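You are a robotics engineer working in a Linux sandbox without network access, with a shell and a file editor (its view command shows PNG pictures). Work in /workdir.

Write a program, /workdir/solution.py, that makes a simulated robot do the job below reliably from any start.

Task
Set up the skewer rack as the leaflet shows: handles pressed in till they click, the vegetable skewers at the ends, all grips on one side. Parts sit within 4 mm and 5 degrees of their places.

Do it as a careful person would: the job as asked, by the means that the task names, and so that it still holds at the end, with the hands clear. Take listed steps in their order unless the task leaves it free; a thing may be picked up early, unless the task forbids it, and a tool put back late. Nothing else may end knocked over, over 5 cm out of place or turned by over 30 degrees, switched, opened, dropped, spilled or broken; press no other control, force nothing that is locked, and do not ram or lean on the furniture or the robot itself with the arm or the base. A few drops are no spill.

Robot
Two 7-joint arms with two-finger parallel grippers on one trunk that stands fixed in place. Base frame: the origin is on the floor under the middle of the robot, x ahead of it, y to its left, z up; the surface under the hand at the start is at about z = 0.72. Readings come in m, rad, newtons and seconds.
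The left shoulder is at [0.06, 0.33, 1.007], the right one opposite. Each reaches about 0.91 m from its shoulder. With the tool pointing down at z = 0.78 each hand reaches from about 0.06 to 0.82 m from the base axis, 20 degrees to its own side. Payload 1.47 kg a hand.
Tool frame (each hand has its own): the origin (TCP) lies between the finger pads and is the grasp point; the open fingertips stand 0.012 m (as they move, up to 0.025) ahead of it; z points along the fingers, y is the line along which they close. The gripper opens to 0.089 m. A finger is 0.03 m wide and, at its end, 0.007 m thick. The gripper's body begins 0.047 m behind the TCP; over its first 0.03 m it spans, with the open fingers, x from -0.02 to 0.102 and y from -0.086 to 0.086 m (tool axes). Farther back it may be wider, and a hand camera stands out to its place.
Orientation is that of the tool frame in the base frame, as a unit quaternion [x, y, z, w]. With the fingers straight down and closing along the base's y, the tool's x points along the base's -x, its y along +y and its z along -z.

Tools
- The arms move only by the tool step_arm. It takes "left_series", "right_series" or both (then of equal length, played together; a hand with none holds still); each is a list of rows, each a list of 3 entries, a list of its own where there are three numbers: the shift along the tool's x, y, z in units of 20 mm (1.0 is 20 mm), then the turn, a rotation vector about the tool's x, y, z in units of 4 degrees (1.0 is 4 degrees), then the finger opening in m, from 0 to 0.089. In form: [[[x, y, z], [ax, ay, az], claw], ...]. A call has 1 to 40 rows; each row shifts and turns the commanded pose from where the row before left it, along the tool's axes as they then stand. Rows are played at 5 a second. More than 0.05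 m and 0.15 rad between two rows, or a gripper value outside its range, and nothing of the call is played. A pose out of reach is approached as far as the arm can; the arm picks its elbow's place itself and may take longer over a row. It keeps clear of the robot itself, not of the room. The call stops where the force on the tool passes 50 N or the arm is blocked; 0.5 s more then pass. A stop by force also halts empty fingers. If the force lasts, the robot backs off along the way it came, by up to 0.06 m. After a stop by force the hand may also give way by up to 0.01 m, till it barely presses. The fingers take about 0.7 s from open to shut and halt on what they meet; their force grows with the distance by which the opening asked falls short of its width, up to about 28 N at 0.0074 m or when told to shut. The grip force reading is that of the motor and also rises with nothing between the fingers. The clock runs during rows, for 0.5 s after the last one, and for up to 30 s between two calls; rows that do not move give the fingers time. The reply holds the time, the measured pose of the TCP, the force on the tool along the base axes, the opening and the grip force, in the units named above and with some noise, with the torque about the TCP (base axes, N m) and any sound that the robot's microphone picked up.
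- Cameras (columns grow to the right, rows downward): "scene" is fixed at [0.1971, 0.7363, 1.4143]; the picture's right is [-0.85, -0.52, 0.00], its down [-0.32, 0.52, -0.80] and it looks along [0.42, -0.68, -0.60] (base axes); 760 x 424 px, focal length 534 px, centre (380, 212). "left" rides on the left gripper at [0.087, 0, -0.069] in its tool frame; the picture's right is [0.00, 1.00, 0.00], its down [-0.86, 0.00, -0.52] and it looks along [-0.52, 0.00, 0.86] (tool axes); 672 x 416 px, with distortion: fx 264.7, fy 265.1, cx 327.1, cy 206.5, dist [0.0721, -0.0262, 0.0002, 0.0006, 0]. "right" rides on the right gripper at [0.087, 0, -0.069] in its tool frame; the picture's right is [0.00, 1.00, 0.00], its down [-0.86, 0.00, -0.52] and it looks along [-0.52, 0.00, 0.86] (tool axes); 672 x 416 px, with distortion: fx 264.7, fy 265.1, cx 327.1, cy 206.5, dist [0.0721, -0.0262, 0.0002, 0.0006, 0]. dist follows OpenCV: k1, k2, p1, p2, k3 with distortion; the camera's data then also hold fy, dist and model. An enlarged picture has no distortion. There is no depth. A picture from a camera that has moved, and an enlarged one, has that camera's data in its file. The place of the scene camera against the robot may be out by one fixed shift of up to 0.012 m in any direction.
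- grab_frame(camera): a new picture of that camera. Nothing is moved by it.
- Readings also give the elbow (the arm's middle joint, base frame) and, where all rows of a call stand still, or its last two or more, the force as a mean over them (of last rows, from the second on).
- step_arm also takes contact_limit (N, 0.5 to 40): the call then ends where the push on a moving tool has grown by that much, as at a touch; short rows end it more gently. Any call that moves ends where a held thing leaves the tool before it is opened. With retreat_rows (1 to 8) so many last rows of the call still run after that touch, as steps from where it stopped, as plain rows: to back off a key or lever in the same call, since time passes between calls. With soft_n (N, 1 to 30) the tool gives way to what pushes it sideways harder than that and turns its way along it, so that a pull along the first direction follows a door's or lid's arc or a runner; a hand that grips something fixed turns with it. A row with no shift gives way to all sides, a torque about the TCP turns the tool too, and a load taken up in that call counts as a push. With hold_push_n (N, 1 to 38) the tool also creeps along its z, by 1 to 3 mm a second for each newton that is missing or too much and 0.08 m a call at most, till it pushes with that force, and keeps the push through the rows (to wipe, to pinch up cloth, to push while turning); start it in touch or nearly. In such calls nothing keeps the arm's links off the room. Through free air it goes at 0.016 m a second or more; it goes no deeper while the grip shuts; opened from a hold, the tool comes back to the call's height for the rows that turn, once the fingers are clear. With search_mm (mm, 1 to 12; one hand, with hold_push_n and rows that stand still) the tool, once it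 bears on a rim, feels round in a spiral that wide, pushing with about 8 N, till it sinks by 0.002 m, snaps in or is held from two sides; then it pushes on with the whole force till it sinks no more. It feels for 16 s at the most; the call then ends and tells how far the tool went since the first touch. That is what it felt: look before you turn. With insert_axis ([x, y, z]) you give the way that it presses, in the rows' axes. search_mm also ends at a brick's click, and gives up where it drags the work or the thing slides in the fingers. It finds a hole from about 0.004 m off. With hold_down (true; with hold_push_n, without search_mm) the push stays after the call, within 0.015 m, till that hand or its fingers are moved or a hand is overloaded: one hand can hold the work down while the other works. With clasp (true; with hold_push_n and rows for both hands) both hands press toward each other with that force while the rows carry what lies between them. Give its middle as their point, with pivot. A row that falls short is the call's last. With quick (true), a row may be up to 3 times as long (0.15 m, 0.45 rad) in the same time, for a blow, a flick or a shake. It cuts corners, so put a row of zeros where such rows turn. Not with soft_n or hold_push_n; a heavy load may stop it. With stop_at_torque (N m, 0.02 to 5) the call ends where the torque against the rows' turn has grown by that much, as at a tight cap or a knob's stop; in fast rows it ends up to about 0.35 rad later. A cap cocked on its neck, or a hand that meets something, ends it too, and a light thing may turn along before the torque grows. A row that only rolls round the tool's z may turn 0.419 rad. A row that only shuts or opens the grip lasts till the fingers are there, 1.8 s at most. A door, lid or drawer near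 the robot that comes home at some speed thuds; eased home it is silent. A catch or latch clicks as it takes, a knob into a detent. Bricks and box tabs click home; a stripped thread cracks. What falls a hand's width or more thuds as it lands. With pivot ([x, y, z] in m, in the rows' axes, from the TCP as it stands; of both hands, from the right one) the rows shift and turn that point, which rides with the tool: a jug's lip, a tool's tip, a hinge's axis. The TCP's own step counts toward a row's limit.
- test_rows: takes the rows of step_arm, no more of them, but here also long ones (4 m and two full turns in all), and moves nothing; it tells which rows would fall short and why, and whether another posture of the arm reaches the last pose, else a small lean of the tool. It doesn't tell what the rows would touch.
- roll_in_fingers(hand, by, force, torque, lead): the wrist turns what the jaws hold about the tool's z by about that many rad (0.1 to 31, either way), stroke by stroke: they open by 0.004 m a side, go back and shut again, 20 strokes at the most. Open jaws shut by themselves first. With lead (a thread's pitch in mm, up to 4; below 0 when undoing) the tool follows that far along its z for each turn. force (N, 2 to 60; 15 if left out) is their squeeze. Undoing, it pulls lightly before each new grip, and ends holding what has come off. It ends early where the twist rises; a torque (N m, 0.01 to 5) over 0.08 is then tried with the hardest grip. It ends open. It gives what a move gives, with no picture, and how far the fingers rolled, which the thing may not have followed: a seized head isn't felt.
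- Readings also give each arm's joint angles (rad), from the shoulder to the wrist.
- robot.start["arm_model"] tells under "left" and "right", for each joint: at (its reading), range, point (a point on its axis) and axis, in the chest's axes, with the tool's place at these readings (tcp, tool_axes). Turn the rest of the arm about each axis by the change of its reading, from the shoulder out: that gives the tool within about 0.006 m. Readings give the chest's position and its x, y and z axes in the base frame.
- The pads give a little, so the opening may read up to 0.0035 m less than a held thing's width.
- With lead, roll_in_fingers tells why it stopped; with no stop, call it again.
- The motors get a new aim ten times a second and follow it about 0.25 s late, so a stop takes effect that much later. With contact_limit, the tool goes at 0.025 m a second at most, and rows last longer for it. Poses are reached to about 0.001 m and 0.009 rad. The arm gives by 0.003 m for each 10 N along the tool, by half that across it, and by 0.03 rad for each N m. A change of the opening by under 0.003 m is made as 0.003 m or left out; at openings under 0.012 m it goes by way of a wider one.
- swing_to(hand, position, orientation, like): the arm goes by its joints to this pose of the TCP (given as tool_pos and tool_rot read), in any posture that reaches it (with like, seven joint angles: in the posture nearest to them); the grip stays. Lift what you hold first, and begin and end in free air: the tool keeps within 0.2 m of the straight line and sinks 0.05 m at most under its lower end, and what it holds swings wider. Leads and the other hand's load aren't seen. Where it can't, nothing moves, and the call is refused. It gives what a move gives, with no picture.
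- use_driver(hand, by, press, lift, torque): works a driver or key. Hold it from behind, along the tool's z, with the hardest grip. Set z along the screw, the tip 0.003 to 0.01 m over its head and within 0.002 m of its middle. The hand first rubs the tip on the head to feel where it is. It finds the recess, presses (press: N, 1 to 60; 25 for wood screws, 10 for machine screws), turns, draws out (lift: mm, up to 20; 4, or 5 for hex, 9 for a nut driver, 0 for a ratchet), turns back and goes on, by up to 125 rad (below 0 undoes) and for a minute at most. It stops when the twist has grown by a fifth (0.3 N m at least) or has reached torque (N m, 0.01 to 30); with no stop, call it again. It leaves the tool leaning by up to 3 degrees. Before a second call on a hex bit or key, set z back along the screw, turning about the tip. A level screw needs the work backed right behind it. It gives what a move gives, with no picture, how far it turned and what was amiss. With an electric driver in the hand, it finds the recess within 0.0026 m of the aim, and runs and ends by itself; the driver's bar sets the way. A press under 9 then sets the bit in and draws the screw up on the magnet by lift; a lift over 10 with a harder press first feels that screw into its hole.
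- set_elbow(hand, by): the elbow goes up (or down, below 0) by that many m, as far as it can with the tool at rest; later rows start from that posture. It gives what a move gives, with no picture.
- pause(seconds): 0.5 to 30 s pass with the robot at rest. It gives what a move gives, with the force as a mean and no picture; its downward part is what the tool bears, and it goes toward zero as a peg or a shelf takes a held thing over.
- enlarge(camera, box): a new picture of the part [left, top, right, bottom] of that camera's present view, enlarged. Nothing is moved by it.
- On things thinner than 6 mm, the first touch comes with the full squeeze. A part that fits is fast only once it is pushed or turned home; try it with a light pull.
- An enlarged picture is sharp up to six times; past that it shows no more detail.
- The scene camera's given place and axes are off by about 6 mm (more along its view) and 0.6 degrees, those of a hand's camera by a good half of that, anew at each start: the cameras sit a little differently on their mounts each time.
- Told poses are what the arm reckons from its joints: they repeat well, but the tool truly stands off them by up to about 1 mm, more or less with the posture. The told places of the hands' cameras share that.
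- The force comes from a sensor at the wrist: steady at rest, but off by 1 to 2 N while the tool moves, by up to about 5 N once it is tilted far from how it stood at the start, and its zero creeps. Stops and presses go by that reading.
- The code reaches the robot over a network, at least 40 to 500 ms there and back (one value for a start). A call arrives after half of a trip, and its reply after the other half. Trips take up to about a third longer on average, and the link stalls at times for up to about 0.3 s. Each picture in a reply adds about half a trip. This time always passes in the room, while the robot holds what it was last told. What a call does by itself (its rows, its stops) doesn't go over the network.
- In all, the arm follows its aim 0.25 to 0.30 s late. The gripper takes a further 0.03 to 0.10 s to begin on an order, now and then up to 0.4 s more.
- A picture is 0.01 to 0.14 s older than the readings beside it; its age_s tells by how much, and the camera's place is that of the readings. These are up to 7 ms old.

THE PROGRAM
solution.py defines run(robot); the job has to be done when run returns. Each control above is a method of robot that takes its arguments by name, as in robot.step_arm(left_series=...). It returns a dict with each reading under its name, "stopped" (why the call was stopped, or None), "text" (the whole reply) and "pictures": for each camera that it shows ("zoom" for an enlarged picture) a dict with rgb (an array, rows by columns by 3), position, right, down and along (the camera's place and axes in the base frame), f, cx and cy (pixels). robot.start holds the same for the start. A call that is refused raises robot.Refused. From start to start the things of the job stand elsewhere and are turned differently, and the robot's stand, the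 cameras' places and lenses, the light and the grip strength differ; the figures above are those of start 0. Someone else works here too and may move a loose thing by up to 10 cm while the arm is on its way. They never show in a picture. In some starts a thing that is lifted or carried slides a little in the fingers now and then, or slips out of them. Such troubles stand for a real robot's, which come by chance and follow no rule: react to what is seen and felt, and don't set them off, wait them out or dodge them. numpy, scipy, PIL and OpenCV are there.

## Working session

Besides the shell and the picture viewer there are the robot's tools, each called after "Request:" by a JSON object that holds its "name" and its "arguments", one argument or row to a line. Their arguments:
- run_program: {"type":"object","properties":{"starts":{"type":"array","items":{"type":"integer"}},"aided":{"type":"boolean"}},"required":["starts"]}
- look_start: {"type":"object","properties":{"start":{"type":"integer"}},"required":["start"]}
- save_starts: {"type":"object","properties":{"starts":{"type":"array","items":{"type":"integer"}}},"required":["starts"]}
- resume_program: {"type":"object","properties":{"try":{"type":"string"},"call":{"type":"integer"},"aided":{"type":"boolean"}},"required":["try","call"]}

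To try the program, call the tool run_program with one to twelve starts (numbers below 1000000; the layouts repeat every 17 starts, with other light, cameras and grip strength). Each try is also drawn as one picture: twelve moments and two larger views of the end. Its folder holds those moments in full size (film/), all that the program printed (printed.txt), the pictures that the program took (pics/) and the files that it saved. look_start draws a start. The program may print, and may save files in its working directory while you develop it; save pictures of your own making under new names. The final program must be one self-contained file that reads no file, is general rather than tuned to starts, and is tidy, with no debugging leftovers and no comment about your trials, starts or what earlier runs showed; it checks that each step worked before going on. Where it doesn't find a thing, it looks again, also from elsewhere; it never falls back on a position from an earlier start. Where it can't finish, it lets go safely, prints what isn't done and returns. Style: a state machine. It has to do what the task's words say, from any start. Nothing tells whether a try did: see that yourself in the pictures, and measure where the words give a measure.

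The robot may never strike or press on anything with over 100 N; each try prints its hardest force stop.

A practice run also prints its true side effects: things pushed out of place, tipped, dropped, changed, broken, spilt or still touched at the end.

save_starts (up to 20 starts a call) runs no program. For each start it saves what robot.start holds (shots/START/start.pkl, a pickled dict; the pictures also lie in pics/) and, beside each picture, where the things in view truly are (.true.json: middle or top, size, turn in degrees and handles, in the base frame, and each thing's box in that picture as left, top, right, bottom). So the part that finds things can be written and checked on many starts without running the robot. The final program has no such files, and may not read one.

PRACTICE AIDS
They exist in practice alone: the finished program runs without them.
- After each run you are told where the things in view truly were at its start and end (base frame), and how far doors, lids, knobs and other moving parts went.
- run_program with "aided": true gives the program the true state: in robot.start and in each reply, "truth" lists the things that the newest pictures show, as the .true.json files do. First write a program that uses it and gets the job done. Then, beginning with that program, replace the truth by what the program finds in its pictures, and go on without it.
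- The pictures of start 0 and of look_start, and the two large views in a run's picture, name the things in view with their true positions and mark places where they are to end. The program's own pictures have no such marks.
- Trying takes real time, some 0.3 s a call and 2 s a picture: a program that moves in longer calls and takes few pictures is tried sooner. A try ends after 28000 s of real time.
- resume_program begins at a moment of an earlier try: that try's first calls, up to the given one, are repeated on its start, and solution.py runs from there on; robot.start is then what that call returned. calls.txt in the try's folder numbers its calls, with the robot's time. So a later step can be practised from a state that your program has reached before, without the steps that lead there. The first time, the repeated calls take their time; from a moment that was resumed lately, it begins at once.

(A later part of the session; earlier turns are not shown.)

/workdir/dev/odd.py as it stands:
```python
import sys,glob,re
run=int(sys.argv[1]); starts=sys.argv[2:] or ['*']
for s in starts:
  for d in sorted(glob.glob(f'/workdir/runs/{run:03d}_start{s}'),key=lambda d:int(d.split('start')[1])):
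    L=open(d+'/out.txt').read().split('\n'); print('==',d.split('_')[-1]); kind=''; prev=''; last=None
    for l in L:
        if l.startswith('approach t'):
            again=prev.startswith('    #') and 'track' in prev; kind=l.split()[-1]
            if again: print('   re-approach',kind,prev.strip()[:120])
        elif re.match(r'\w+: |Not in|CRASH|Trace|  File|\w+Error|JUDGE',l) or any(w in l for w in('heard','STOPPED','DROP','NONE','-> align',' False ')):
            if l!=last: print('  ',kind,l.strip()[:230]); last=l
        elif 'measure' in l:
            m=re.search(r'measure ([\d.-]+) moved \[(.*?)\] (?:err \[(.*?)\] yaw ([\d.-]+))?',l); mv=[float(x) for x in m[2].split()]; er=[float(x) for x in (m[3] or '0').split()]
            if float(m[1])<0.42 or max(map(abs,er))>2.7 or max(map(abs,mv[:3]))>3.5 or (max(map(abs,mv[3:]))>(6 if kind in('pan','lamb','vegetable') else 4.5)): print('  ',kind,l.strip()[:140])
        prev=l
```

Request:
{"name": "run_program", "arguments": {
  "starts": [67,69,71,74,75,76,78,79,80,81,82,83],
  "aided": true
}}

```text
start 67: the program ran to its end; ended at 892 s after 420 calls; force stops 0; side effects: none; picture: runs/024_start67/film.png
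truly, at the start (base frame, m): skewer rack base middle [0.591, 0.023, 0.731], turned 168.0 degrees; drip pan middle [0.782, 0.296, 0.733], turned -77.0 degrees; notched rail middle [0.585, 0.318, 0.756], turned -105.0 degrees; notched rail middle [0.638, 0.304, 0.756], turned -105.0 degrees; vegetable skewer middle [0.659, -0.224, 0.737], turned -64.0 degrees; lamb skewer middle [0.642, -0.186, 0.737], turned -66.0 degrees; lamb skewer middle [0.677, -0.261, 0.737], turned -64.0 degrees; lamb skewer middle [0.729, -0.372, 0.737], turned -65.0 degrees; lamb skewer middle [0.694, -0.298, 0.737], turned -64.0 degrees; vegetable skewer middle [0.712, -0.335, 0.737], turned -65.0 degrees; rack handle middle [0.545, 0.391, 0.765], turned -15.0 degrees; rack handle middle [0.513, 0.276, 0.765], turned -15.0 degrees; rail holder middle [0.583, 0.319, 0.73], turned -105.0 degrees; skewer platter middle [0.688, -0.278, 0.725], turned -65.0 degrees
truly, at the end (base frame, m): skewer rack base middle [0.591, 0.023, 0.731], turned 168.0 degrees; drip pan middle [0.592, 0.022, 0.741], turned -12.0 degrees; notched rail middle [0.605, 0.092, 0.758], turned 168.0 degrees; notched rail middle [0.577, -0.047, 0.758], turned 168.0 degrees; vegetable skewer middle [0.672, -0.006, 0.778], turned -12.0 degrees; lamb skewer middle [0.638, 0.0, 0.778], turned -12.0 degrees; lamb skewer middle [0.605, 0.007, 0.778], turned -12.0 degrees; lamb skewer middle [0.539, 0.021, 0.778], turned -11.0 degrees; lamb skewer middle [0.572, 0.014, 0.778], turned -11.0 degrees; vegetable skewer middle [0.506, 0.029, 0.778], turned -12.0 degrees; rack handle middle [0.465, 0.049, 0.767], turned -12.0 degrees; rack handle middle [0.716, -0.004, 0.767], turned -12.0 degrees; rail holder middle [0.583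, 0.319, 0.73], turned -105.0 degrees; skewer platter middle [0.688, -0.278, 0.725], turned -65.0 degrees; press spindle middle [0.71, 0.52, 0.772], turned -90.0 degrees; spindle holder middle [0.71, 0.52, 0.738], turned -90.0 degrees

start 69: the program ran to its end; ended at 662 s after 368 calls; force stops 0; side effects: none; picture: runs/024_start69/film.png
truly, at the start (base frame, m): skewer rack base middle [0.502, -0.018, 0.731], turned -155.0 degrees; drip pan middle [0.856, 0.258, 0.733], turned 6.0 degrees; notched rail middle [0.499, 0.264, 0.756], turned -86.0 degrees; notched rail middle [0.554, 0.268, 0.756], turned -86.0 degrees; vegetable skewer middle [0.556, -0.285, 0.737], turned -81.0 degrees; lamb skewer middle [0.55, -0.244, 0.737], turned -83.0 degrees; lamb skewer middle [0.561, -0.326, 0.737], turned -82.0 degrees; lamb skewer middle [0.577, -0.447, 0.737], turned -83.0 degrees; lamb skewer middle [0.566, -0.367, 0.737], turned -81.0 degrees; vegetable skewer middle [0.572, -0.407, 0.737], turned -82.0 degrees; rack handle middle [0.437, 0.321, 0.765], turned 4.0 degrees; rack handle middle [0.445, 0.201, 0.765], turned 4.0 degrees; rail holder middle [0.497, 0.264, 0.73], turned -86.0 degrees; skewer platter middle [0.567, -0.346, 0.725], turned -82.0 degrees
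truly, at the end (base frame, m): skewer rack base middle [0.502, -0.018, 0.731], turned -155.0 degrees; drip pan middle [0.503, -0.016, 0.741], turned 25.0 degrees; notched rail middle [0.532, -0.08, 0.758], turned -155.0 degrees; notched rail middle [0.473, 0.047, 0.758], turned -155.0 degrees; vegetable skewer middle [0.586, 0.006, 0.778], turned 25.0 degrees; lamb skewer middle [0.554, -0.008, 0.778], turned 25.0 degrees; lamb skewer middle [0.524, -0.022, 0.778], turned 25.0 degrees; lamb skewer middle [0.461, -0.051, 0.778], turned 25.0 degrees; lamb skewer middle [0.493, -0.036, 0.778], turned 25.0 degrees; vegetable skewer middle [0.43, -0.065, 0.778], turned 25.0 degrees; rack handle middle [0.386, -0.071, 0.767], turned 25.0 degrees; rack handle middle [0.619, 0.036, 0.767], turned 25.0 degrees; skewer platter middle [0.567, -0.346, 0.725], turned -82.0 degrees; rail holder middle [0.497, 0.264, 0.73], turned -86.0 degrees; press spindle middle [0.66, 0.47, 0.772], turned -90.0 degrees; press lid middle [0.55, 0.46, 0.737], turned -90.0 degrees

start 71: the program ran to its end; ended at 664 s after 384 calls; force stops 0; side effects: none; picture: runs/024_start71/film.png
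truly, at the start (base frame, m): skewer rack base middle [0.588, 0.036, 0.731], turned 157.0 degrees; drip pan middle [0.697, 0.304, 0.733], turned -92.0 degrees; notched rail middle [0.527, 0.315, 0.756], turned -101.0 degrees; notched rail middle [0.581, 0.304, 0.756], turned -101.0 degrees; vegetable skewer middle [0.685, -0.248, 0.737], turned -91.0 degrees; lamb skewer middle [0.686, -0.207, 0.737], turned -93.0 degrees; lamb skewer middle [0.683, -0.289, 0.737], turned -91.0 degrees; lamb skewer middle [0.679, -0.412, 0.737], turned -92.0 degrees; lamb skewer middle [0.682, -0.33, 0.737], turned -91.0 degrees; vegetable skewer middle [0.681, -0.371, 0.737], turned -92.0 degrees; rack handle middle [0.482, 0.385, 0.765], turned -11.0 degrees; rack handle middle [0.459, 0.267, 0.765], turned -11.0 degrees; skewer platter middle [0.686, -0.309, 0.725], turned -92.0 degrees; rail holder middle [0.525, 0.315, 0.73], turned -101.0 degrees; skewer rack leaflet middle [0.932, 0.145, 0.838], turned -90.0 degrees; press spindle middle [0.66, 0.52, 0.772], turned -90.0 degrees
truly, at the end (base frame, m): skewer rack base middle [0.588, 0.036, 0.731], turned 157.0 degrees; drip pan middle [0.589, 0.037, 0.741], turned 157.0 degrees; notched rail middle [0.616, 0.101, 0.758], turned 157.0 degrees; notched rail middle [0.56, -0.029, 0.758], turned 157.0 degrees; vegetable skewer middle [0.661, -0.011, 0.778], turned -23.0 degrees; lamb skewer middle [0.63, 0.003, 0.778], turned -23.0 degrees; lamb skewer middle [0.598, 0.016, 0.778], turned -23.0 degrees; lamb skewer middle [0.567, 0.029, 0.778], turned -23.0 degrees; lamb skewer middle [0.536, 0.043, 0.778], turned -23.0 degrees; vegetable skewer middle [0.505, 0.057, 0.778], turned -23.0 degrees; rack handle middle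 [0.471, 0.086, 0.767], turned -23.0 degrees; rack handle middle [0.706, -0.015, 0.767], turned -23.0 degrees; rail holder middle [0.526, 0.315, 0.73], turned -101.0 degrees; press lid middle [0.55, 0.51, 0.737], turned -90.0 degrees; press spindle middle [0.66, 0.52, 0.772], turned -90.0 degrees; skewer platter middle [0.686, -0.309, 0.725], turned -92.0 degrees

start 74: the program ran to its end; ended at 708 s after 383 calls; force stops 0; side effects: none; picture: runs/024_start74/film.png
truly, at the start (base frame, m): skewer rack base middle [0.663, 0.044, 0.731], turned 162.0 degrees; drip pan middle [0.757, 0.35, 0.733], turned -119.0 degrees; notched rail middle [0.496, 0.32, 0.756], turned -54.0 degrees; notched rail middle [0.541, 0.352, 0.756], turned -54.0 degrees; vegetable skewer middle [0.66, -0.189, 0.737], turned -91.0 degrees; lamb skewer middle [0.662, -0.148, 0.737], turned -93.0 degrees; lamb skewer middle [0.658, -0.23, 0.737], turned -92.0 degrees; lamb skewer middle [0.653, -0.353, 0.737], turned -93.0 degrees; lamb skewer middle [0.657, -0.271, 0.737], turned -91.0 degrees; vegetable skewer middle [0.655, -0.312, 0.737], turned -92.0 degrees; rack handle middle [0.414, 0.335, 0.765], turned 36.0 degrees; rack handle middle [0.484, 0.238, 0.765], turned 36.0 degrees; rail holder middle [0.495, 0.319, 0.73], turned -54.0 degrees; skewer platter middle [0.661, -0.251, 0.725], turned -92.0 degrees
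truly, at the end (base frame, m): skewer rack base middle [0.627, 0.053, 0.731], turned 163.0 degrees; drip pan middle [0.627, 0.053, 0.741], turned 162.0 degrees; notched rail middle [0.605, -0.016, 0.758], turned -17.0 degrees; notched rail middle [0.648, 0.121, 0.758], turned -17.0 degrees; vegetable skewer middle [0.705, 0.016, 0.778], turned -18.0 degrees; lamb skewer middle [0.672, 0.024, 0.778], turned -18.0 degrees; lamb skewer middle [0.64, 0.036, 0.778], turned -18.0 degrees; lamb skewer middle [0.575, 0.056, 0.778], turned -18.0 degrees; lamb skewer middle [0.608, 0.046, 0.778], turned -18.0 degrees; vegetable skewer middle [0.543, 0.067, 0.778], turned -18.0 degrees; rack handle middle [0.505, 0.091, 0.767], turned -18.0 degrees; rack handle middle [0.749, 0.015, 0.767], turned -17.0 degrees; rail holder middle [0.493, 0.319, 0.73], turned -55.0 degrees; skewer platter middle [0.661, -0.251, 0.725], turned -92.0 degrees; press lid middle [0.6, 0.56, 0.737], turned -90.0 degrees; press spindle middle [0.71, 0.57, 0.772], turned -90.0 degrees

start 75: the program ran to its end; ended at 654 s after 369 calls; force stops 0; side effects: none; picture: runs/024_start75/film.png
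truly, at the start (base frame, m): skewer rack base middle [0.601, 0.059, 0.731], turned 174.0 degrees; drip pan middle [0.844, 0.36, 0.733], turned -161.0 degrees; notched rail middle [0.626, 0.306, 0.756], turned -80.0 degrees; notched rail middle [0.68, 0.316, 0.756], turned -80.0 degrees; vegetable skewer middle [0.7, -0.162, 0.737], turned -81.0 degrees; lamb skewer middle [0.693, -0.121, 0.737], turned -83.0 degrees; lamb skewer middle [0.705, -0.203, 0.737], turned -81.0 degrees; lamb skewer middle [0.723, -0.324, 0.737], turned -82.0 degrees; lamb skewer middle [0.711, -0.243, 0.737], turned -81.0 degrees; vegetable skewer middle [0.717, -0.284, 0.737], turned -82.0 degrees; rack handle middle [0.559, 0.356, 0.765], turned 10.0 degrees; rack handle middle [0.579, 0.238, 0.765], turned 10.0 degrees; skewer platter middle [0.711, -0.223, 0.725], turned -82.0 degrees; rail holder middle [0.624, 0.306, 0.73], turned -80.0 degrees
truly, at the end (base frame, m): skewer rack base middle [0.601, 0.059, 0.731], turned 174.0 degrees; drip pan middle [0.602, 0.061, 0.741], turned 174.0 degrees; notched rail middle [0.594, -0.013, 0.758], turned 174.0 degrees; notched rail middle [0.609, 0.128, 0.758], turned 174.0 degrees; vegetable skewer middle [0.685, 0.038, 0.778], turned -6.0 degrees; lamb skewer middle [0.651, 0.041, 0.778], turned -6.0 degrees; lamb skewer middle [0.617, 0.045, 0.778], turned -6.0 degrees; lamb skewer middle [0.55, 0.053, 0.778], turned -6.0 degrees; lamb skewer middle [0.583, 0.048, 0.778], turned -6.0 degrees; vegetable skewer middle [0.516, 0.056, 0.778], turned -6.0 degrees; rack handle middle [0.474, 0.073, 0.767], turned -6.0 degrees; rack handle middle [0.728, 0.046, 0.767], turned -6.0 degrees; rail holder middle [0.623, 0.306, 0.73], turned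 -80.0 degrees; press lid middle [0.65, 0.51, 0.737], turned -90.0 degrees; skewer platter middle [0.711, -0.223, 0.725], turned -82.0 degrees; press spindle middle [0.76, 0.52, 0.772], turned -90.0 degrees

start 76: the program ran to its end; ended at 690 s after 373 calls; force stops 0; side effects: none; picture: runs/024_start76/film.png
truly, at the start (base frame, m): skewer rack base middle [0.585, 0.06, 0.731], turned 27.0 degrees; drip pan middle [0.715, 0.331, 0.733], turned -83.0 degrees; notched rail middle [0.536, 0.356, 0.756], turned -77.0 degrees; notched rail middle [0.59, 0.369, 0.756], turned -77.0 degrees; vegetable skewer middle [0.633, -0.169, 0.737], turned -92.0 degrees; lamb skewer middle [0.635, -0.128, 0.737], turned -94.0 degrees; lamb skewer middle [0.631, -0.21, 0.737], turned -93.0 degrees; lamb skewer middle [0.624, -0.333, 0.737], turned -94.0 degrees; lamb skewer middle [0.628, -0.251, 0.737], turned -92.0 degrees; vegetable skewer middle [0.626, -0.292, 0.737], turned -93.0 degrees; rack handle middle [0.466, 0.402, 0.765], turned 13.0 degrees; rack handle middle [0.493, 0.285, 0.765], turned 13.0 degrees; skewer platter middle [0.632, -0.23, 0.725], turned -93.0 degrees; rail holder middle [0.534, 0.356, 0.73], turned -77.0 degrees
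truly, at the end (base frame, m): skewer rack base middle [0.585, 0.06, 0.731], turned 27.0 degrees; drip pan middle [0.584, 0.061, 0.741], turned -153.0 degrees; notched rail middle [0.617, -0.004, 0.758], turned -153.0 degrees; notched rail middle [0.552, 0.123, 0.758], turned -153.0 degrees; vegetable skewer middle [0.666, 0.086, 0.778], turned 27.0 degrees; lamb skewer middle [0.636, 0.071, 0.778], turned 27.0 degrees; lamb skewer middle [0.605, 0.056, 0.778], turned 27.0 degrees; lamb skewer middle [0.545, 0.025, 0.778], turned 27.0 degrees; lamb skewer middle [0.575, 0.041, 0.778], turned 27.0 degrees; vegetable skewer middle [0.515, 0.008, 0.778], turned 27.0 degrees; rack handle middle [0.471, 0.001, 0.767], turned 27.0 degrees; rack handle middle [0.698, 0.119, 0.767], turned 27.0 degrees; rail holder middle [0.533, 0.356, 0.73], turned -77.0 degrees; skewer platter middle [0.632, -0.23, 0.725], turned -93.0 degrees; press lid middle [0.55, 0.56, 0.737], turned -90.0 degrees; press spindle middle [0.66, 0.57, 0.772], turned -90.0 degrees

start 78: the program ran to its end; ended at 668 s after 356 calls; force stops 0; side effects: none; picture: runs/024_start78/film.png
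truly, at the start (base frame, m): skewer rack base middle [0.524, 0.035, 0.731], turned 0.0 degrees; drip pan middle [0.801, 0.237, 0.733], turned -92.0 degrees; notched rail middle [0.595, 0.273, 0.756], turned -84.0 degrees; notched rail middle [0.65, 0.278, 0.756], turned -84.0 degrees; vegetable skewer middle [0.627, -0.172, 0.737], turned -91.0 degrees; lamb skewer middle [0.628, -0.13, 0.737], turned -93.0 degrees; lamb skewer middle [0.625, -0.213, 0.737], turned -91.0 degrees; lamb skewer middle [0.621, -0.335, 0.737], turned -92.0 degrees; lamb skewer middle [0.624, -0.254, 0.737], turned -91.0 degrees; vegetable skewer middle [0.623, -0.294, 0.737], turned -92.0 degrees; rack handle middle [0.531, 0.327, 0.765], turned 6.0 degrees; rack handle middle [0.543, 0.208, 0.765], turned 6.0 degrees; skewer platter middle [0.628, -0.233, 0.725], turned -92.0 degrees; rail holder middle [0.593, 0.273, 0.73], turned -84.0 degrees
truly, at the end (base frame, m): skewer rack base middle [0.524, 0.035, 0.731], turned 0.0 degrees; drip pan middle [0.525, 0.037, 0.741], turned 180.0 degrees; notched rail middle [0.524, -0.036, 0.758], turned 180.0 degrees; notched rail middle [0.524, 0.107, 0.758], turned 180.0 degrees; vegetable skewer middle [0.608, 0.022, 0.778], turned 0.0 degrees; lamb skewer middle [0.575, 0.022, 0.778], turned 0.0 degrees; lamb skewer middle [0.542, 0.022, 0.778], turned 0.0 degrees; lamb skewer middle [0.473, 0.023, 0.778], turned 0.0 degrees; lamb skewer middle [0.507, 0.022, 0.778], turned 0.0 degrees; vegetable skewer middle [0.438, 0.022, 0.778], turned 0.0 degrees; rack handle middle [0.396, 0.036, 0.767], turned 0.0 degrees; rack handle middle [0.652, 0.035, 0.767], turned 0.0 degrees; rail holder middle [0.592, 0.273, 0.73], turned -84.0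 degrees; skewer platter middle [0.628, -0.233, 0.725], turned -92.0 degrees; press lid middle [0.6, 0.51, 0.737], turned -90.0 degrees; press spindle middle [0.71, 0.52, 0.772], turned -90.0 degrees

start 79: the program ran to its end; ended at 815 s after 422 calls; force stops 0; side effects: none; picture: runs/024_start79/film.png
truly, at the start (base frame, m): skewer rack base middle [0.704, 0.076, 0.731], turned 170.0 degrees; drip pan middle [0.799, 0.349, 0.733], turned -54.0 degrees; notched rail middle [0.533, 0.346, 0.756], turned -108.0 degrees; notched rail middle [0.585, 0.329, 0.756], turned -108.0 degrees; vegetable skewer middle [0.658, -0.158, 0.737], turned -102.0 degrees; lamb skewer middle [0.667, -0.118, 0.737], turned -104.0 degrees; lamb skewer middle [0.649, -0.198, 0.737], turned -102.0 degrees; lamb skewer middle [0.622, -0.318, 0.737], turned -103.0 degrees; lamb skewer middle [0.64, -0.238, 0.737], turned -102.0 degrees; vegetable skewer middle [0.631, -0.278, 0.737], turned -103.0 degrees; rack handle middle [0.496, 0.421, 0.765], turned -18.0 degrees; rack handle middle [0.459, 0.307, 0.765], turned -18.0 degrees; rail holder middle [0.531, 0.346, 0.73], turned -108.0 degrees; skewer platter middle [0.647, -0.218, 0.725], turned -103.0 degrees
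truly, at the end (base frame, m): skewer rack base middle [0.667, 0.085, 0.731], turned 171.0 degrees; drip pan middle [0.666, 0.083, 0.741], turned -9.0 degrees; notched rail middle [0.678, 0.155, 0.758], turned 171.0 degrees; notched rail middle [0.654, 0.015, 0.758], turned 171.0 degrees; vegetable skewer middle [0.747, 0.058, 0.778], turned -10.0 degrees; lamb skewer middle [0.714, 0.066, 0.778], turned -9.0 degrees; lamb skewer middle [0.68, 0.071, 0.778], turned -9.0 degrees; lamb skewer middle [0.613, 0.082, 0.778], turned -10.0 degrees; lamb skewer middle [0.647, 0.076, 0.778], turned -10.0 degrees; vegetable skewer middle [0.58, 0.087, 0.778], turned -9.0 degrees; rack handle middle [0.54, 0.106, 0.767], turned -9.0 degrees; rack handle middle [0.793, 0.064, 0.767], turned 171.0 degrees; rail holder middle [0.53, 0.346, 0.73], turned -108.0 degrees; skewer platter middle [0.647, -0.218, 0.725], turned -103.0 degrees; press lid middle [0.65, 0.56, 0.737], turned -90.0 degrees; press spindle middle [0.76, 0.57, 0.772], turned -90.0 degrees

start 80: the program ran to its end; ended at 733 s after 409 calls; force stops 0; side effects: none; picture: runs/024_start80/film.png
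truly, at the start (base frame, m): skewer rack base middle [0.588, 0.051, 0.731], turned -174.0 degrees; drip pan middle [0.73, 0.301, 0.733], turned -86.0 degrees; notched rail middle [0.52, 0.308, 0.756], turned -69.0 degrees; notched rail middle [0.571, 0.328, 0.756], turned -69.0 degrees; vegetable skewer middle [0.652, -0.159, 0.737], turned -86.0 degrees; lamb skewer middle [0.65, -0.118, 0.737], turned -88.0 degrees; lamb skewer middle [0.654, -0.2, 0.737], turned -87.0 degrees; lamb skewer middle [0.659, -0.323, 0.737], turned -88.0 degrees; lamb skewer middle [0.655, -0.241, 0.737], turned -86.0 degrees; vegetable skewer middle [0.657, -0.282, 0.737], turned -87.0 degrees; rack handle middle [0.444, 0.343, 0.765], turned 21.0 degrees; rack handle middle [0.488, 0.232, 0.765], turned 21.0 degrees; rail holder middle [0.518, 0.308, 0.73], turned -69.0 degrees; skewer platter middle [0.657, -0.22, 0.725], turned -87.0 degrees
truly, at the end (base frame, m): skewer rack base middle [0.588, 0.051, 0.731], turned -174.0 degrees; drip pan middle [0.589, 0.053, 0.741], turned -174.0 degrees; notched rail middle [0.596, -0.019, 0.758], turned -174.0 degrees; notched rail middle [0.58, 0.122, 0.758], turned -174.0 degrees; vegetable skewer middle [0.673, 0.047, 0.778], turned 6.0 degrees; lamb skewer middle [0.64, 0.044, 0.778], turned 6.0 degrees; lamb skewer middle [0.607, 0.041, 0.778], turned 6.0 degrees; lamb skewer middle [0.539, 0.034, 0.778], turned 6.0 degrees; lamb skewer middle [0.573, 0.036, 0.778], turned 6.0 degrees; vegetable skewer middle [0.506, 0.03, 0.778], turned 6.0 degrees; rack handle middle [0.46, 0.038, 0.767], turned 6.0 degrees; rack handle middle [0.715, 0.065, 0.767], turned 6.0 degrees; rail holder middle [0.52, 0.309, 0.73], turned -69.0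 degrees; press spindle middle [0.66, 0.52, 0.772], turned -90.0 degrees; skewer platter middle [0.657, -0.22, 0.725], turned -87.0 degrees; spindle holder middle [0.66, 0.52, 0.738], turned -90.0 degrees

start 81: the program ran to its end; ended at 705 s after 376 calls; force stops 0; side effects: none; picture: runs/024_start81/film.png
truly, at the start (base frame, m): skewer rack base middle [0.519, 0.074, 0.731], turned 41.0 degrees; drip pan middle [0.881, 0.415, 0.733], turned 16.0 degrees; notched rail middle [0.643, 0.392, 0.756], turned -98.0 degrees; notched rail middle [0.697, 0.384, 0.756], turned -98.0 degrees; vegetable skewer middle [0.684, -0.187, 0.737], turned -79.0 degrees; lamb skewer middle [0.676, -0.146, 0.737], turned -81.0 degrees; lamb skewer middle [0.691, -0.227, 0.737], turned -79.0 degrees; lamb skewer middle [0.713, -0.348, 0.737], turned -80.0 degrees; lamb skewer middle [0.698, -0.267, 0.737], turned -79.0 degrees; vegetable skewer middle [0.705, -0.308, 0.737], turned -80.0 degrees; rack handle middle [0.594, 0.46, 0.765], turned -8.0 degrees; rack handle middle [0.577, 0.341, 0.765], turned -8.0 degrees; rail holder middle [0.641, 0.392, 0.73], turned -98.0 degrees; skewer platter middle [0.698, -0.247, 0.725], turned -80.0 degrees
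truly, at the end (base frame, m): skewer rack base middle [0.519, 0.074, 0.731], turned 41.0 degrees; drip pan middle [0.518, 0.075, 0.741], turned 41.0 degrees; notched rail middle [0.565, 0.02, 0.758], turned -139.0 degrees; notched rail middle [0.473, 0.128, 0.758], turned -139.0 degrees; vegetable skewer middle [0.592, 0.119, 0.778], turned 41.0 degrees; lamb skewer middle [0.566, 0.098, 0.778], turned 41.0 degrees; lamb skewer middle [0.541, 0.075, 0.778], turned 40.0 degrees; lamb skewer middle [0.489, 0.031, 0.778], turned 40.0 degrees; lamb skewer middle [0.515, 0.054, 0.778], turned 40.0 degrees; vegetable skewer middle [0.464, 0.007, 0.778], turned 41.0 degrees; rack handle middle [0.422, -0.01, 0.767], turned -139.0 degrees; rack handle middle [0.616, 0.157, 0.767], turned 41.0 degrees; rail holder middle [0.64, 0.392, 0.73], turned -98.0 degrees; skewer platter middle [0.698, -0.247, 0.725], turned -80.0 degrees; press lid middle [0.6, 0.56, 0.737], turned -90.0 degrees; press spindle middle [0.71, 0.57, 0.772], turned -90.0 degrees

start 82: the program ran to its end; ended at 832 s after 384 calls; force stops 0; side effects: none; picture: runs/024_start82/film.png
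truly, at the start (base frame, m): skewer rack base middle [0.653, 0.072, 0.731], turned 11.0 degrees; drip pan middle [0.883, 0.417, 0.733], turned 136.0 degrees; notched rail middle [0.482, 0.395, 0.756], turned -69.0 degrees; notched rail middle [0.533, 0.415, 0.756], turned -69.0 degrees; vegetable skewer middle [0.672, -0.139, 0.737], turned -86.0 degrees; lamb skewer middle [0.67, -0.098, 0.737], turned -88.0 degrees; lamb skewer middle [0.674, -0.18, 0.737], turned -87.0 degrees; lamb skewer middle [0.679, -0.302, 0.737], turned -88.0 degrees; lamb skewer middle [0.676, -0.221, 0.737], turned -86.0 degrees; vegetable skewer middle [0.677, -0.262, 0.737], turned -87.0 degrees; rack handle middle [0.406, 0.43, 0.765], turned 21.0 degrees; rack handle middle [0.45, 0.318, 0.765], turned 21.0 degrees; rail holder middle [0.48, 0.394, 0.73], turned -69.0 degrees; skewer platter middle [0.678, -0.2, 0.725], turned -87.0 degrees
truly, at the end (base frame, m): skewer rack base middle [0.629, 0.076, 0.731], turned 10.0 degrees; drip pan middle [0.628, 0.074, 0.741], turned -170.0 degrees; notched rail middle [0.641, 0.004, 0.758], turned -170.0 degrees; notched rail middle [0.616, 0.146, 0.758], turned -170.0 degrees; vegetable skewer middle [0.714, 0.078, 0.778], turned 10.0 degrees; lamb skewer middle [0.68, 0.071, 0.778], turned 10.0 degrees; lamb skewer middle [0.647, 0.066, 0.778], turned 10.0 degrees; lamb skewer middle [0.58, 0.054, 0.778], turned 10.0 degrees; lamb skewer middle [0.614, 0.06, 0.778], turned 9.0 degrees; vegetable skewer middle [0.547, 0.048, 0.778], turned 10.0 degrees; rack handle middle [0.503, 0.054, 0.767], turned 10.0 degrees; rack handle middle [0.755, 0.098, 0.767], turned 10.0 degrees; rail holder middle [0.479, 0.394, 0.73], turned -69.0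 degrees; skewer platter middle [0.678, -0.2, 0.725], turned -87.0 degrees; press lid middle [0.6, 0.61, 0.737], turned -90.0 degrees; press spindle middle [0.71, 0.62, 0.772], turned -90.0 degrees

start 83: the program ran to its end; ended at 684 s after 385 calls; force stops 0; side effects: none; picture: runs/024_start83/film.png
truly, at the start (base frame, m): skewer rack base middle [0.678, 0.085, 0.731], turned 173.0 degrees; drip pan middle [0.755, 0.347, 0.733], turned -79.0 degrees; notched rail middle [0.549, 0.362, 0.756], turned -68.0 degrees; notched rail middle [0.6, 0.383, 0.756], turned -68.0 degrees; vegetable skewer middle [0.681, -0.139, 0.737], turned -94.0 degrees; lamb skewer middle [0.685, -0.098, 0.737], turned -96.0 degrees; lamb skewer middle [0.678, -0.18, 0.737], turned -95.0 degrees; lamb skewer middle [0.667, -0.302, 0.737], turned -96.0 degrees; lamb skewer middle [0.674, -0.221, 0.737], turned -94.0 degrees; vegetable skewer middle [0.67, -0.262, 0.737], turned -95.0 degrees; rack handle middle [0.473, 0.396, 0.765], turned 22.0 degrees; rack handle middle [0.518, 0.285, 0.765], turned 22.0 degrees; rail holder middle [0.547, 0.362, 0.73], turned -68.0 degrees; skewer platter middle [0.679, -0.201, 0.725], turned -95.0 degrees
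truly, at the end (base frame, m): skewer rack base middle [0.639, 0.093, 0.731], turned 173.0 degrees; drip pan middle [0.639, 0.093, 0.741], turned 173.0 degrees; notched rail middle [0.631, 0.022, 0.758], turned 173.0 degrees; notched rail middle [0.648, 0.164, 0.758], turned -7.0 degrees; vegetable skewer middle [0.723, 0.068, 0.778], turned -7.0 degrees; lamb skewer middle [0.69, 0.073, 0.778], turned -7.0 degrees; lamb skewer middle [0.656, 0.078, 0.778], turned -7.0 degrees; lamb skewer middle [0.588, 0.085, 0.778], turned -7.0 degrees; lamb skewer middle [0.622, 0.08, 0.778], turned -7.0 degrees; vegetable skewer middle [0.554, 0.088, 0.778], turned -7.0 degrees; rack handle middle [0.512, 0.108, 0.767], turned -7.0 degrees; rack handle middle [0.766, 0.077, 0.767], turned -7.0 degrees; rail holder middle [0.546, 0.362, 0.73], turned -68.0 degrees; skewer platter middle [0.679, -0.201, 0.725], turned -95.0 degrees; press lid middle [0.6, 0.56, 0.737], turned -90.0 degrees; press spindle middle [0.71, 0.57, 0.772], turned -90.0 degrees
```

```bash
cd /workdir; python dev/odd.py 24; cp -r src src_v4
```

```text
== start67
   pan STOPPED stopped in row 6 (left hand): the held thing left the tool; the commanded pose is now the measured one t 100.9 call 45 [[0.7222, 0.2747, 0.8639]]
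   pan carry: the left arm stopped: stopped in row 6 (left hand): the held thing left the tool; the commanded pose is now the measured one
   pan DROP pan from [0.782, 0.296, 0.72] tool [0.722, 0.275, 0.864] [([0.739, 0.284, 0.743], -75.0, 6)]
   pan left relay False hold [-0. 57. 34.] [ 0.  0. -1.] tilt 6
   rail #41 measure 0.65 moved [ 0.8 -0.1 -6.1 -0.2 -0.1  0. ] err [ 0.3 -0.   1.2] yaw 0.2 tilt 0.3/0 | base err [-0.   0.2  0. ] yaw 0.2 t
   lamb #100 measure 0.50 moved [ 0.6 -0.  -2.7 -0.   7.1  0.1] err [ 1.5 -0.8  3. ] yaw -1.6 tilt 6.9/12 | base err [-0.7 -2.3  0. ] yaw 0.1 t
   vegetable JUDGE ok p1.4 r0.7 r0.7 h1.0 h0.7 l0.6 l0.7 l0.9 l1.1 v1.6 v2.2
== start69
   pan #18 measure 0.78 moved [ 0.7 -0.4 -4.2  6.1 -0.3  0.6] err [ 0.2 -1.4 -0.2] yaw -0.3 tilt 6.0/6 | base err [ 0.4 -0.1  0. ] yaw -0.1
   rail #27 measure 0.68 moved [ 0.5  0.3 -7.5 -0.2  0.3  0. ] err [ 0.2  0.5 -0.8] yaw -0.2 tilt 0.3/0 | base err [ 0.4 -0.1  0. ] yaw -0.1
   vegetable JUDGE ok p2.2 r2.4/0/4 r1.1 h0.9 h0.9 l0.8 l1.4 l1.6 l0.8 v-1.3 v1.2
== start71
   lamb #67 measure 0.46 moved [-1.4  0.  -2.1 -0.   8.2  0.1] err [-1.2 -1.7  3.2] yaw -0.3 tilt 8.5/10 | base err [-2.3  2.   0. ] yaw -0.5
   lamb #71 measure 0.64 moved [-0.6 -0.1  0.6 -2.6 -1.5 -0.2] err [-1.7 -2.6  2.9] yaw -0.6 tilt 3.0/0 | base err [-2.3  2.   0. ] yaw -0.5
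   lamb #74 track lamb [0.0, 0.5, 0.52, 0.27] NONE
   lamb approach: the lamb is not where it was
   lamb #86 measure 0.64 moved [ 0.2 -1.   0.8 -5.3  0.2  0.1] err [-0.7 -3.3  0.2] yaw -0.4 tilt 5.3/0 | base err [-3.   2.1  0. ] yaw -0.5
   vegetable JUDGE ok p1.4 r0.3 r0.3 h0.6 h1.1 l-0.7 l-0.9 l-1.4 l-0.9 v-0.9 v-0.6
== start74
   rail #34 measure 0.62 moved [ 0.7 -1.3  2.2  5.5 -0.1 -0. ] err [ 1.  -2.4  2.3] yaw -0.8 tilt 5.5/4 | base err [0.5 0.2 0. ] yaw -0.7 til
   rail #39 measure 0.73 moved [-0.2  0.2 -5.8  0.5  0.2 -0.1] err [-0.2 -0.2  0.4] yaw 0.3 tilt 0.5/0 | base err [0.5 0.2 0. ] yaw -0.7 til
   vegetable JUDGE ok p0.0 r1.4/0/4 r0.5 h0.5 h0.5 l-0.9 l1.3 l1.5 l0.9 v1.7 v1.7
== start75
   rail #36 measure 0.67 moved [-0.2 -0.8  0.2 -4.7  0.2 -0.1] err [ 0.2 -0.4  0.1] yaw -0.1 tilt 4.7/4 | base err [-0.4 -0.5  0. ] yaw 0.0 t
   vegetable JUDGE ok p2.2 r1.4/-0/4 r1.7/-0/4 h0.4 h0.8 l1.0 l1.3 l0.7 l2.4 v1.5 v1.9
== start76
   handle #41 measure 0.54 moved [ 0.2 -0.1  1.  -4.8  0.1 -0.3] err [ 0.6 -0.2  0.1] yaw -0.2 tilt 4.9/5 | base err [-1.2 -0.4  0. ] yaw 0.3 t
   handle #52 measure 0.60 moved [-0.3 -0.1  0.1 -5.  -0.5  0.1] err [ 0.3 -0.5 -1.1] yaw 0.5 tilt 5.2/5 | base err [-1.2 -0.7  0. ] yaw 0.3 t
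   vegetable JUDGE ok p1.4 r0.9 r0.7 h1.1 h0.7 l0.6 l1.3 l1.3 l0.8 v-1.1 v-1.3
== start78
   vegetable JUDGE ok p2.2 r0.0 r1.0/-0/2 h0.1 h1.1 l0.5 l1.1 l0.5 l1.5 v1.1 v1.1
== start79
   rail STOPPED stopped in row 6 (left hand): the held thing left the tool; the commanded pose is now the measured one t 206.0 call 113 [[0.5439, 0.3305, 0.8847]]
   rail carry: the left arm stopped: stopped in row 6 (left hand): the held thing left the tool; the commanded pose is now the measured one
   rail DROP rail from [0.533, 0.346, 0.726] tool [0.544, 0.33, 0.885] [([0.532, 0.346, 0.756], -108.0, 0), ([0.655, 0.014, 0.758], 171.0, 2)]
   rail left relay False hold [-0. -0. 56.] [ 0.  0. -1.] tilt 1
   handle #56 measure 0.40 moved [ 0.1  0.1 -0.2  0.8  0.3  0.1] err [ 0.6  0.1 -0.5] yaw -0.2 tilt 0.8/0 | base err [1.1 1.  0. ] yaw -0.2 til
   lamb #89 measure 0.41 moved [ 1.4 -0.  -0.5 -0.1  0.2 -0. ] err [ 0.3  0.5 -1.8] yaw 0.5 tilt 0.1/0 | base err [ 2.6 -0.5  0. ] yaw -0.3
   vegetable JUDGE ok p2.2 r1.5 r0.5/0/2 h0.4 h0.7 l2.8 l2.6 l1.9 l2.5 v-1.7 v1.8
== start80
   re-approach pan #16 track pan [0.29, 0.74, 0.52, 0.45] err [ 0.9 -0.1  1.4] yaw -0.6 tilt 0.2/0
   rail #29 measure 0.70 moved [-0.   0.1 -5.  -0.  -0.  -0.1] err [-0.3 -0.1 -0.4] yaw -0.3 tilt 0.1/0 | base err [0.2 0.7 0. ] yaw -0.2 til
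   rail STOPPED stopped in row 4 (left hand): the held thing left the tool; the commanded pose is now the measured one t 168.8 call 105 [[0.5717, 0.3305, 0.8769]]
   rail carry: the left arm stopped: stopped in row 4 (left hand): the held thing left the tool; the commanded pose is now the measured one
   rail DROP rail from [0.571, 0.33, 0.726] tool [0.572, 0.33, 0.877] [([0.595, -0.019, 0.758], -174.0, 0), ([0.573, 0.329, 0.756], -69.0, 2)]
   rail left relay False hold [-0. -0. 56.] [ 0.  0. -1.] tilt 2
   vegetable JUDGE ok p2.2 r0.9 r0.8 h0.9 h0.7 l1.2 l1.8 l0.5 l1.7 v1.1 v1.7
== start81
   vegetable JUDGE ok p1.4 r0.6 r0.6 h0.9 h0.3 l0.9 l-0.3 l1.3 l0.7 v-0.5 v-1.2
== start82
   lamb #81 measure 0.63 moved [-0.2  0.6  1.2  4.1 -1.2 -0.1] err [-1.7  0.8  3.1] yaw 0.7 tilt 4.3/0 | base err [-0.8 -1.2  0. ] yaw -0.1
   vegetable JUDGE ok p2.2 r2.1/0/4 r0.8 h0.1 h0.1 l-1.6 l1.1 l0.6 l1.1 v1.2 v0.6
== start83
   rail #32 measure 0.69 moved [ -0.2   0.3 -10.    0.1   0.   -0.1] err [ 0.  -0.4 -0.9] yaw 0.0 tilt 0.1/0 | base err [-0.5  0.7  0. ] yaw 0.2 t
   rail #41 measure 0.75 moved [-1.2 -0.1 -6.3  0.4  0.1 -0. ] err [-0.2  0.4  0.2] yaw 0.2 tilt 0.5/0 | base err [-0.5  0.7  0. ] yaw 0.2 t
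   vegetable JUDGE ok p0.0 r0.7 r0.7/-0/3 h0.7 h0.3 l-2.0 l1.8 l-2.2 l-1.4 v-1.9 v-2.0
```

```bash
cd /workdir; grep -n -B8 -A14 "NONE" runs/024_start71/out.txt | cut -c1-200; grep -h JUDGE runs/*/out.txt | grep -o " r[0-9.]*/[-0-9]*/[0-9]*" | awk -F/ '{print $3}' | sort -n | uniq -c; grep -h JUDGE runs/*/out.txt | grep -o " r[0-9.]*" | sort | uniq -c | tail -12
```

```text
104-    #66 track base [0.58, 0.58, 0.58, 0.39] err [-0.6  0.1  0.1] yaw -0.3 tilt 0.1/0
105-    #67 measure 0.46 moved [-1.4  0.  -2.1 -0.   8.2  0.1] err [-1.2 -1.7  3.2] yaw -0.3 tilt 8.5/10 | base err [-2.3  2.   0. ] yaw -0.5 
106-    #69 measure 0.52 moved [ 0.4 -0.   0.  -0.2  1.7  0.1] err [-0.8 -1.7  0.6] yaw -0.5 tilt 1.3/1 | base err [-2.3  2.   0. ] yaw -0.5 
107-  insert t=375 call 232 
108-     height 1.0 push [ 0.  -0.2  1.3] -> let_go
109-    #71 measure 0.64 moved [-0.6 -0.1  0.6 -2.6 -1.5 -0.2] err [-1.7 -2.6  2.9] yaw -0.6 tilt 3.0/0 | base err [-2.3  2.   0. ] yaw -0.5 
110-approach t=384 call 239 lamb
111-    #73 track lamb [0.69] err [ 2.1 -3.7  0. ] yaw -0.0 tilt 0.1/0
112:    #74 track lamb [0.0, 0.5, 0.52, 0.27] NONE
113-approach: the lamb is not where it was
114-recover t=390 call 243 
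115-survey t=394 call 246 
116-    #75 search base [0.55, 0.56, 0.56, 0.22] ['err [-0.7 -0.3  0.1] yaw -0.0 tilt 0.3/0']
117-    #76 track base [0.6, 0.6, 0.6, 0.4] err [-2.1  2.6  2.4] yaw -0.5 tilt 0.6/0
118-    #77 track base [0.67] err [-4.2  1.3  2.6] yaw -0.6 tilt 0.2/0
119-    #78 track base [0.65] err [-4.   2.9  2.8] yaw -0.5 tilt 0.3/0
120-    surveyed err [-3.   2.1  0. ] yaw -0.5 tilt 0.0/0 slips [0.7, 1.0, 1.1] sup 0.68
121-    sits lamb True [0.66] [-0.7 -1.1  0.5 -5.3 -0.2 -0.2] err [-2.8 -3.9  0.4] yaw -0.7 tilt 5.3/0
122-    sits lamb True [0.69] [-1.4 -0.3 -0.2 -0.3 -0.2 -0.1] err [-2.7 -3.4  0. ] yaw -0.6 tilt 0.4/0
123-approach t=422 call 255 lamb
124-    #79 track lamb [0.7] err [ 1.4 -3.2 -0.2] yaw -0.7 tilt 0.0/0
125-    #80 track lamb [0.71] err [ 1.1 -3.5 -0.1] yaw -0.9 tilt 0.0/0
126-     right hold pitch/roll [ 0. -0.] err [ 1.4 -3.4  0. ] yaw -0.9 tilt 0.0/0
      2 0
      3 2
      4 3
     23 4
      1 66
      4 90
      1  r141.0
      1  r142.6
      1  r177.3
      1  r193.0
      1  r2.0
      3  r2.1
      1  r2.2
      1  r2.3
      2  r2.4
      1  r319.3
      1  r60.8
      2  r73.4
```

```bash
cd /workdir; head -24 runs/024_start71/out.txt | cut -c1-200; for d in runs/024_start*; do echo $d $(grep -h "surveyed" $d/out.txt | sed 's/.*err \(\[.*\]\) yaw.*/\1/' | tr -d '\n'); done | cut -c1-220; grep -h "fingers " runs/024*/out.txt | cut -c1-100
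```

```text
  calibrate t=0 call 0 
    fingers left [0.77] [ 0.8 -3.2  1.8] tint [ 99.9  98.5 101.6]
    fingers right [0.73] [-2.1 -1.  -1. ] tint [ 98.   99.8 102.1]
survey t=18 call 12 
    #6 search base [0.78, 0.77, 0.78, 0.78] ['err [ 0.1 -2.8 -1.5] yaw 0.4 tilt 0.6/0']
    #7 track base [0.8] err [-0.7 -0.4  0.5] yaw 0.0 tilt 0.9/0
    #8 track base [0.84] err [-0.3 -0.3  1. ] yaw 0.3 tilt 0.4/0
    #9 track base [0.85] err [-0.9  0.3 -0.3] yaw 0.2 tilt 0.7/0
    #10 track base [0.8] err [-1.7  1.9  2.7] yaw -0.5 tilt 0.8/0
    #11 track base [0.85] err [-3.9  0.8  3.2] yaw -0.6 tilt 0.7/0
    #12 track base [0.84] err [-2.7  3.8  3.2] yaw -0.6 tilt 0.6/0
    surveyed err [-1.6  0.6  0. ] yaw -0.1 tilt 0.0/0 slips [1.4, 1.2, 1.2, 2.2, 1.4, 0.8] sup 0.78
make_room t=53 call 28 
    #13 search holder [0.26, 0.3, 0.62, 0.22] ['err [-0.1  0.8  0.5] yaw -0.1 tilt 0.2/0']
    #14 search pan [0.71, 0.72, 0.59, 0.63] ['err [-0.4  2.4 -0.1] yaw 0.9 tilt 0.1/0']
approach t=65 call 33 pan
    #15 track pan [0.79, 0.79, 0.59, 0.78] err [ 0.4 -0.2  1.2] yaw 0.3 tilt 0.3/0
    #16 track pan [0.75, 0.68, 0.52, 0.45] err [ 0.2 -0.3  1.3] yaw 0.7 tilt 0.4/0
     left hold pitch/roll [ 0. -0.] err [ 0.4 -0.6  0.5] yaw 0.4 tilt 0.1/0
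  grasp t=74 call 37 
     width 0.0036
    #17 track base [0.76] err [-2.5  1.  -0.2] yaw -0.1 tilt 0.0/0
    #18 measure 0.67 moved [ 0.6 -0.2  1.3  5.2 -0.   0.3] err [ 1.1 -0.5 -0.1] yaw 0.3 tilt 5.2/5 | base err [-1.6  0.6  0. ] yaw -0.1 
    #20 measure 0.66 moved [ 0.  -0.1 -0.2 -0.4 -0.   0.2] err [ 1.4 -1.2 -0.7] yaw 0.1 tilt 0.3/0 | base err [-1.6  0.6  0. ] yaw -0.1 
runs/024_start67 [-0.4 -0.7 0. ][-0. 0.2 0. ][0.4 0.4 0. ][-0.7 -2.3 0. ][-0.6 -2.2 0. ]
runs/024_start69 [ 0.4 -0.1 0. ][0.7 0.4 0. ][ 0.3 -0.6 0. ][ 0.3 -0.6 0. ]
runs/024_start71 [-1.6 0.6 0. ][-1. -0.2 0. ][-2.3 2. 0. ][-3. 2.1 0. ][-3.1 1.5 0. ]
runs/024_start74 [-0.4 -0.5 0. ][0.5 0.2 0. ][0.6 0.4 0. ][-0.7 -1.4 0. ][-0.9 -1.7 0. ]
runs/024_start75 [-0.4 -0.5 0. ][0.2 0.8 0. ][-0.8 -1.9 0. ][-0.7 -2. 0. ]
runs/024_start76 [-1.2 -0.4 0. ][-1.2 -0.7 0. ][-1.7 -0.5 0. ][-1.7 -0. 0. ]
runs/024_start78 [-0.1 -0.2 0. ][-0.7 0.3 0. ][ 0.3 -0.8 0. ][ 0.3 -1.1 0. ]
runs/024_start79 [ 0.4 -0.7 0. ][1.1 1. 0. ][1.1 1. 0. ][1.1 0.9 0. ][ 2.6 -0.5 0. ][ 1.5 -0.7 0. ]
runs/024_start80 [0.2 0.7 0. ][0.2 0.7 0. ][0. 0.8 0. ][0.7 0.7 0. ][0.7 0.8 0. ]
runs/024_start81 [-0.1 -0.4 0. ][0.2 0. 0. ][-0.4 -1.6 0. ][-0.2 -1.5 0. ]
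runs/024_start82 [ 0.5 -0.7 0. ][ 0.2 -0.5 0. ][-0.1 -1.4 0. ][-0.8 -1.2 0. ][-0.7 -1.2 0. ]
runs/024_start83 [0.4 0.8 0. ][-0.5 0.7 0. ][-0.4 0.6 0. ][-1.2 1.6 0. ][-1.2 1.6 0. ]
    fingers left [0.75] [-2.9 -0.1  2.4] tint [ 95.9  99.4 104.7]
    fingers right [0.68] [  2.2   3.7 -13. ] tint [ 95.3 100.9 103.8]
    fingers left [0.81] [-2.  -0.1  2.8] tint [ 96.9 100.6 102.4]
    fingers right [0.64] [ 1.5 -1.4 -1. ] tint [ 94.6 101.2 104.2]
    fingers left [0.77] [ 0.8 -3.2  1.8] tint [ 99.9  98.5 101.6]
    fingers right [0.73] [-2.1 -1.  -1. ] tint [ 98.   99.8 102.1]
    fingers left [0.78] [-0.  -0.1 -6.6] tint [ 96.4 101.6 102. ]
    fingers right [0.76] [ 3.2  3.2 -6.7] tint [100.8 101.9  97.4]
    fingers left [0.79] [-0.4 -1.1  1.2] tint [127.2  93.5  79.4]
    fingers right [0.56] [-3.1  1.3  5. ] tint [100.7  99.7  99.5]
    fingers left [0.64] [-1.7  1.1  0.4] tint [ 97.4 102.4 100.2]
    fingers right [0.74] [ 0.7 -3.5  1.7] tint [105.5 101.4  93.1]
    fingers left [0.76] [-1.6 -0.3  5.2] tint [ 96.2 101.3 102.4]
    fingers right [0.8] [ 0.2  0.6 -3.4] tint [ 98.1 101.3 100.5]
    fingers left [0.67] [-2.1  2.3 -7. ] tint [ 98.8 101.7  99.5]
    fingers right [0.7] [ 3.1 -1.4 -0.2] tint [ 97.4 102.  100.6]
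    fingers left [0.73] [ 1.2  0.7 -6. ] tint [ 90.  100.4 109.7]
    fingers right [0.78] [-2.2 -2.3  0.5] tint [ 93.2  99.5 107.4]
    fingers left [0.81] [-0.2  0.9  1.8] tint [ 93.5  99.9 106.6]
    fingers right [0.72] [-4.3 -2.4 -0.9] tint [ 96.1 100.5 103.5]
    fingers left [0.62] [1.2 0.6 5.3] tint [ 90.9 102.2 106.9]
    fingers right [0.6] [ 3.1 -3.4  0.8] tint [ 97.4 101.3 101.3]
    fingers left [0.69] [-0.1 -1.  -0.1] tint [ 99.8 100.7  99.5]
    fingers right [0.63] [ 0.3 -6.8 -4.9] tint [100.7 101.5  97.9]
```

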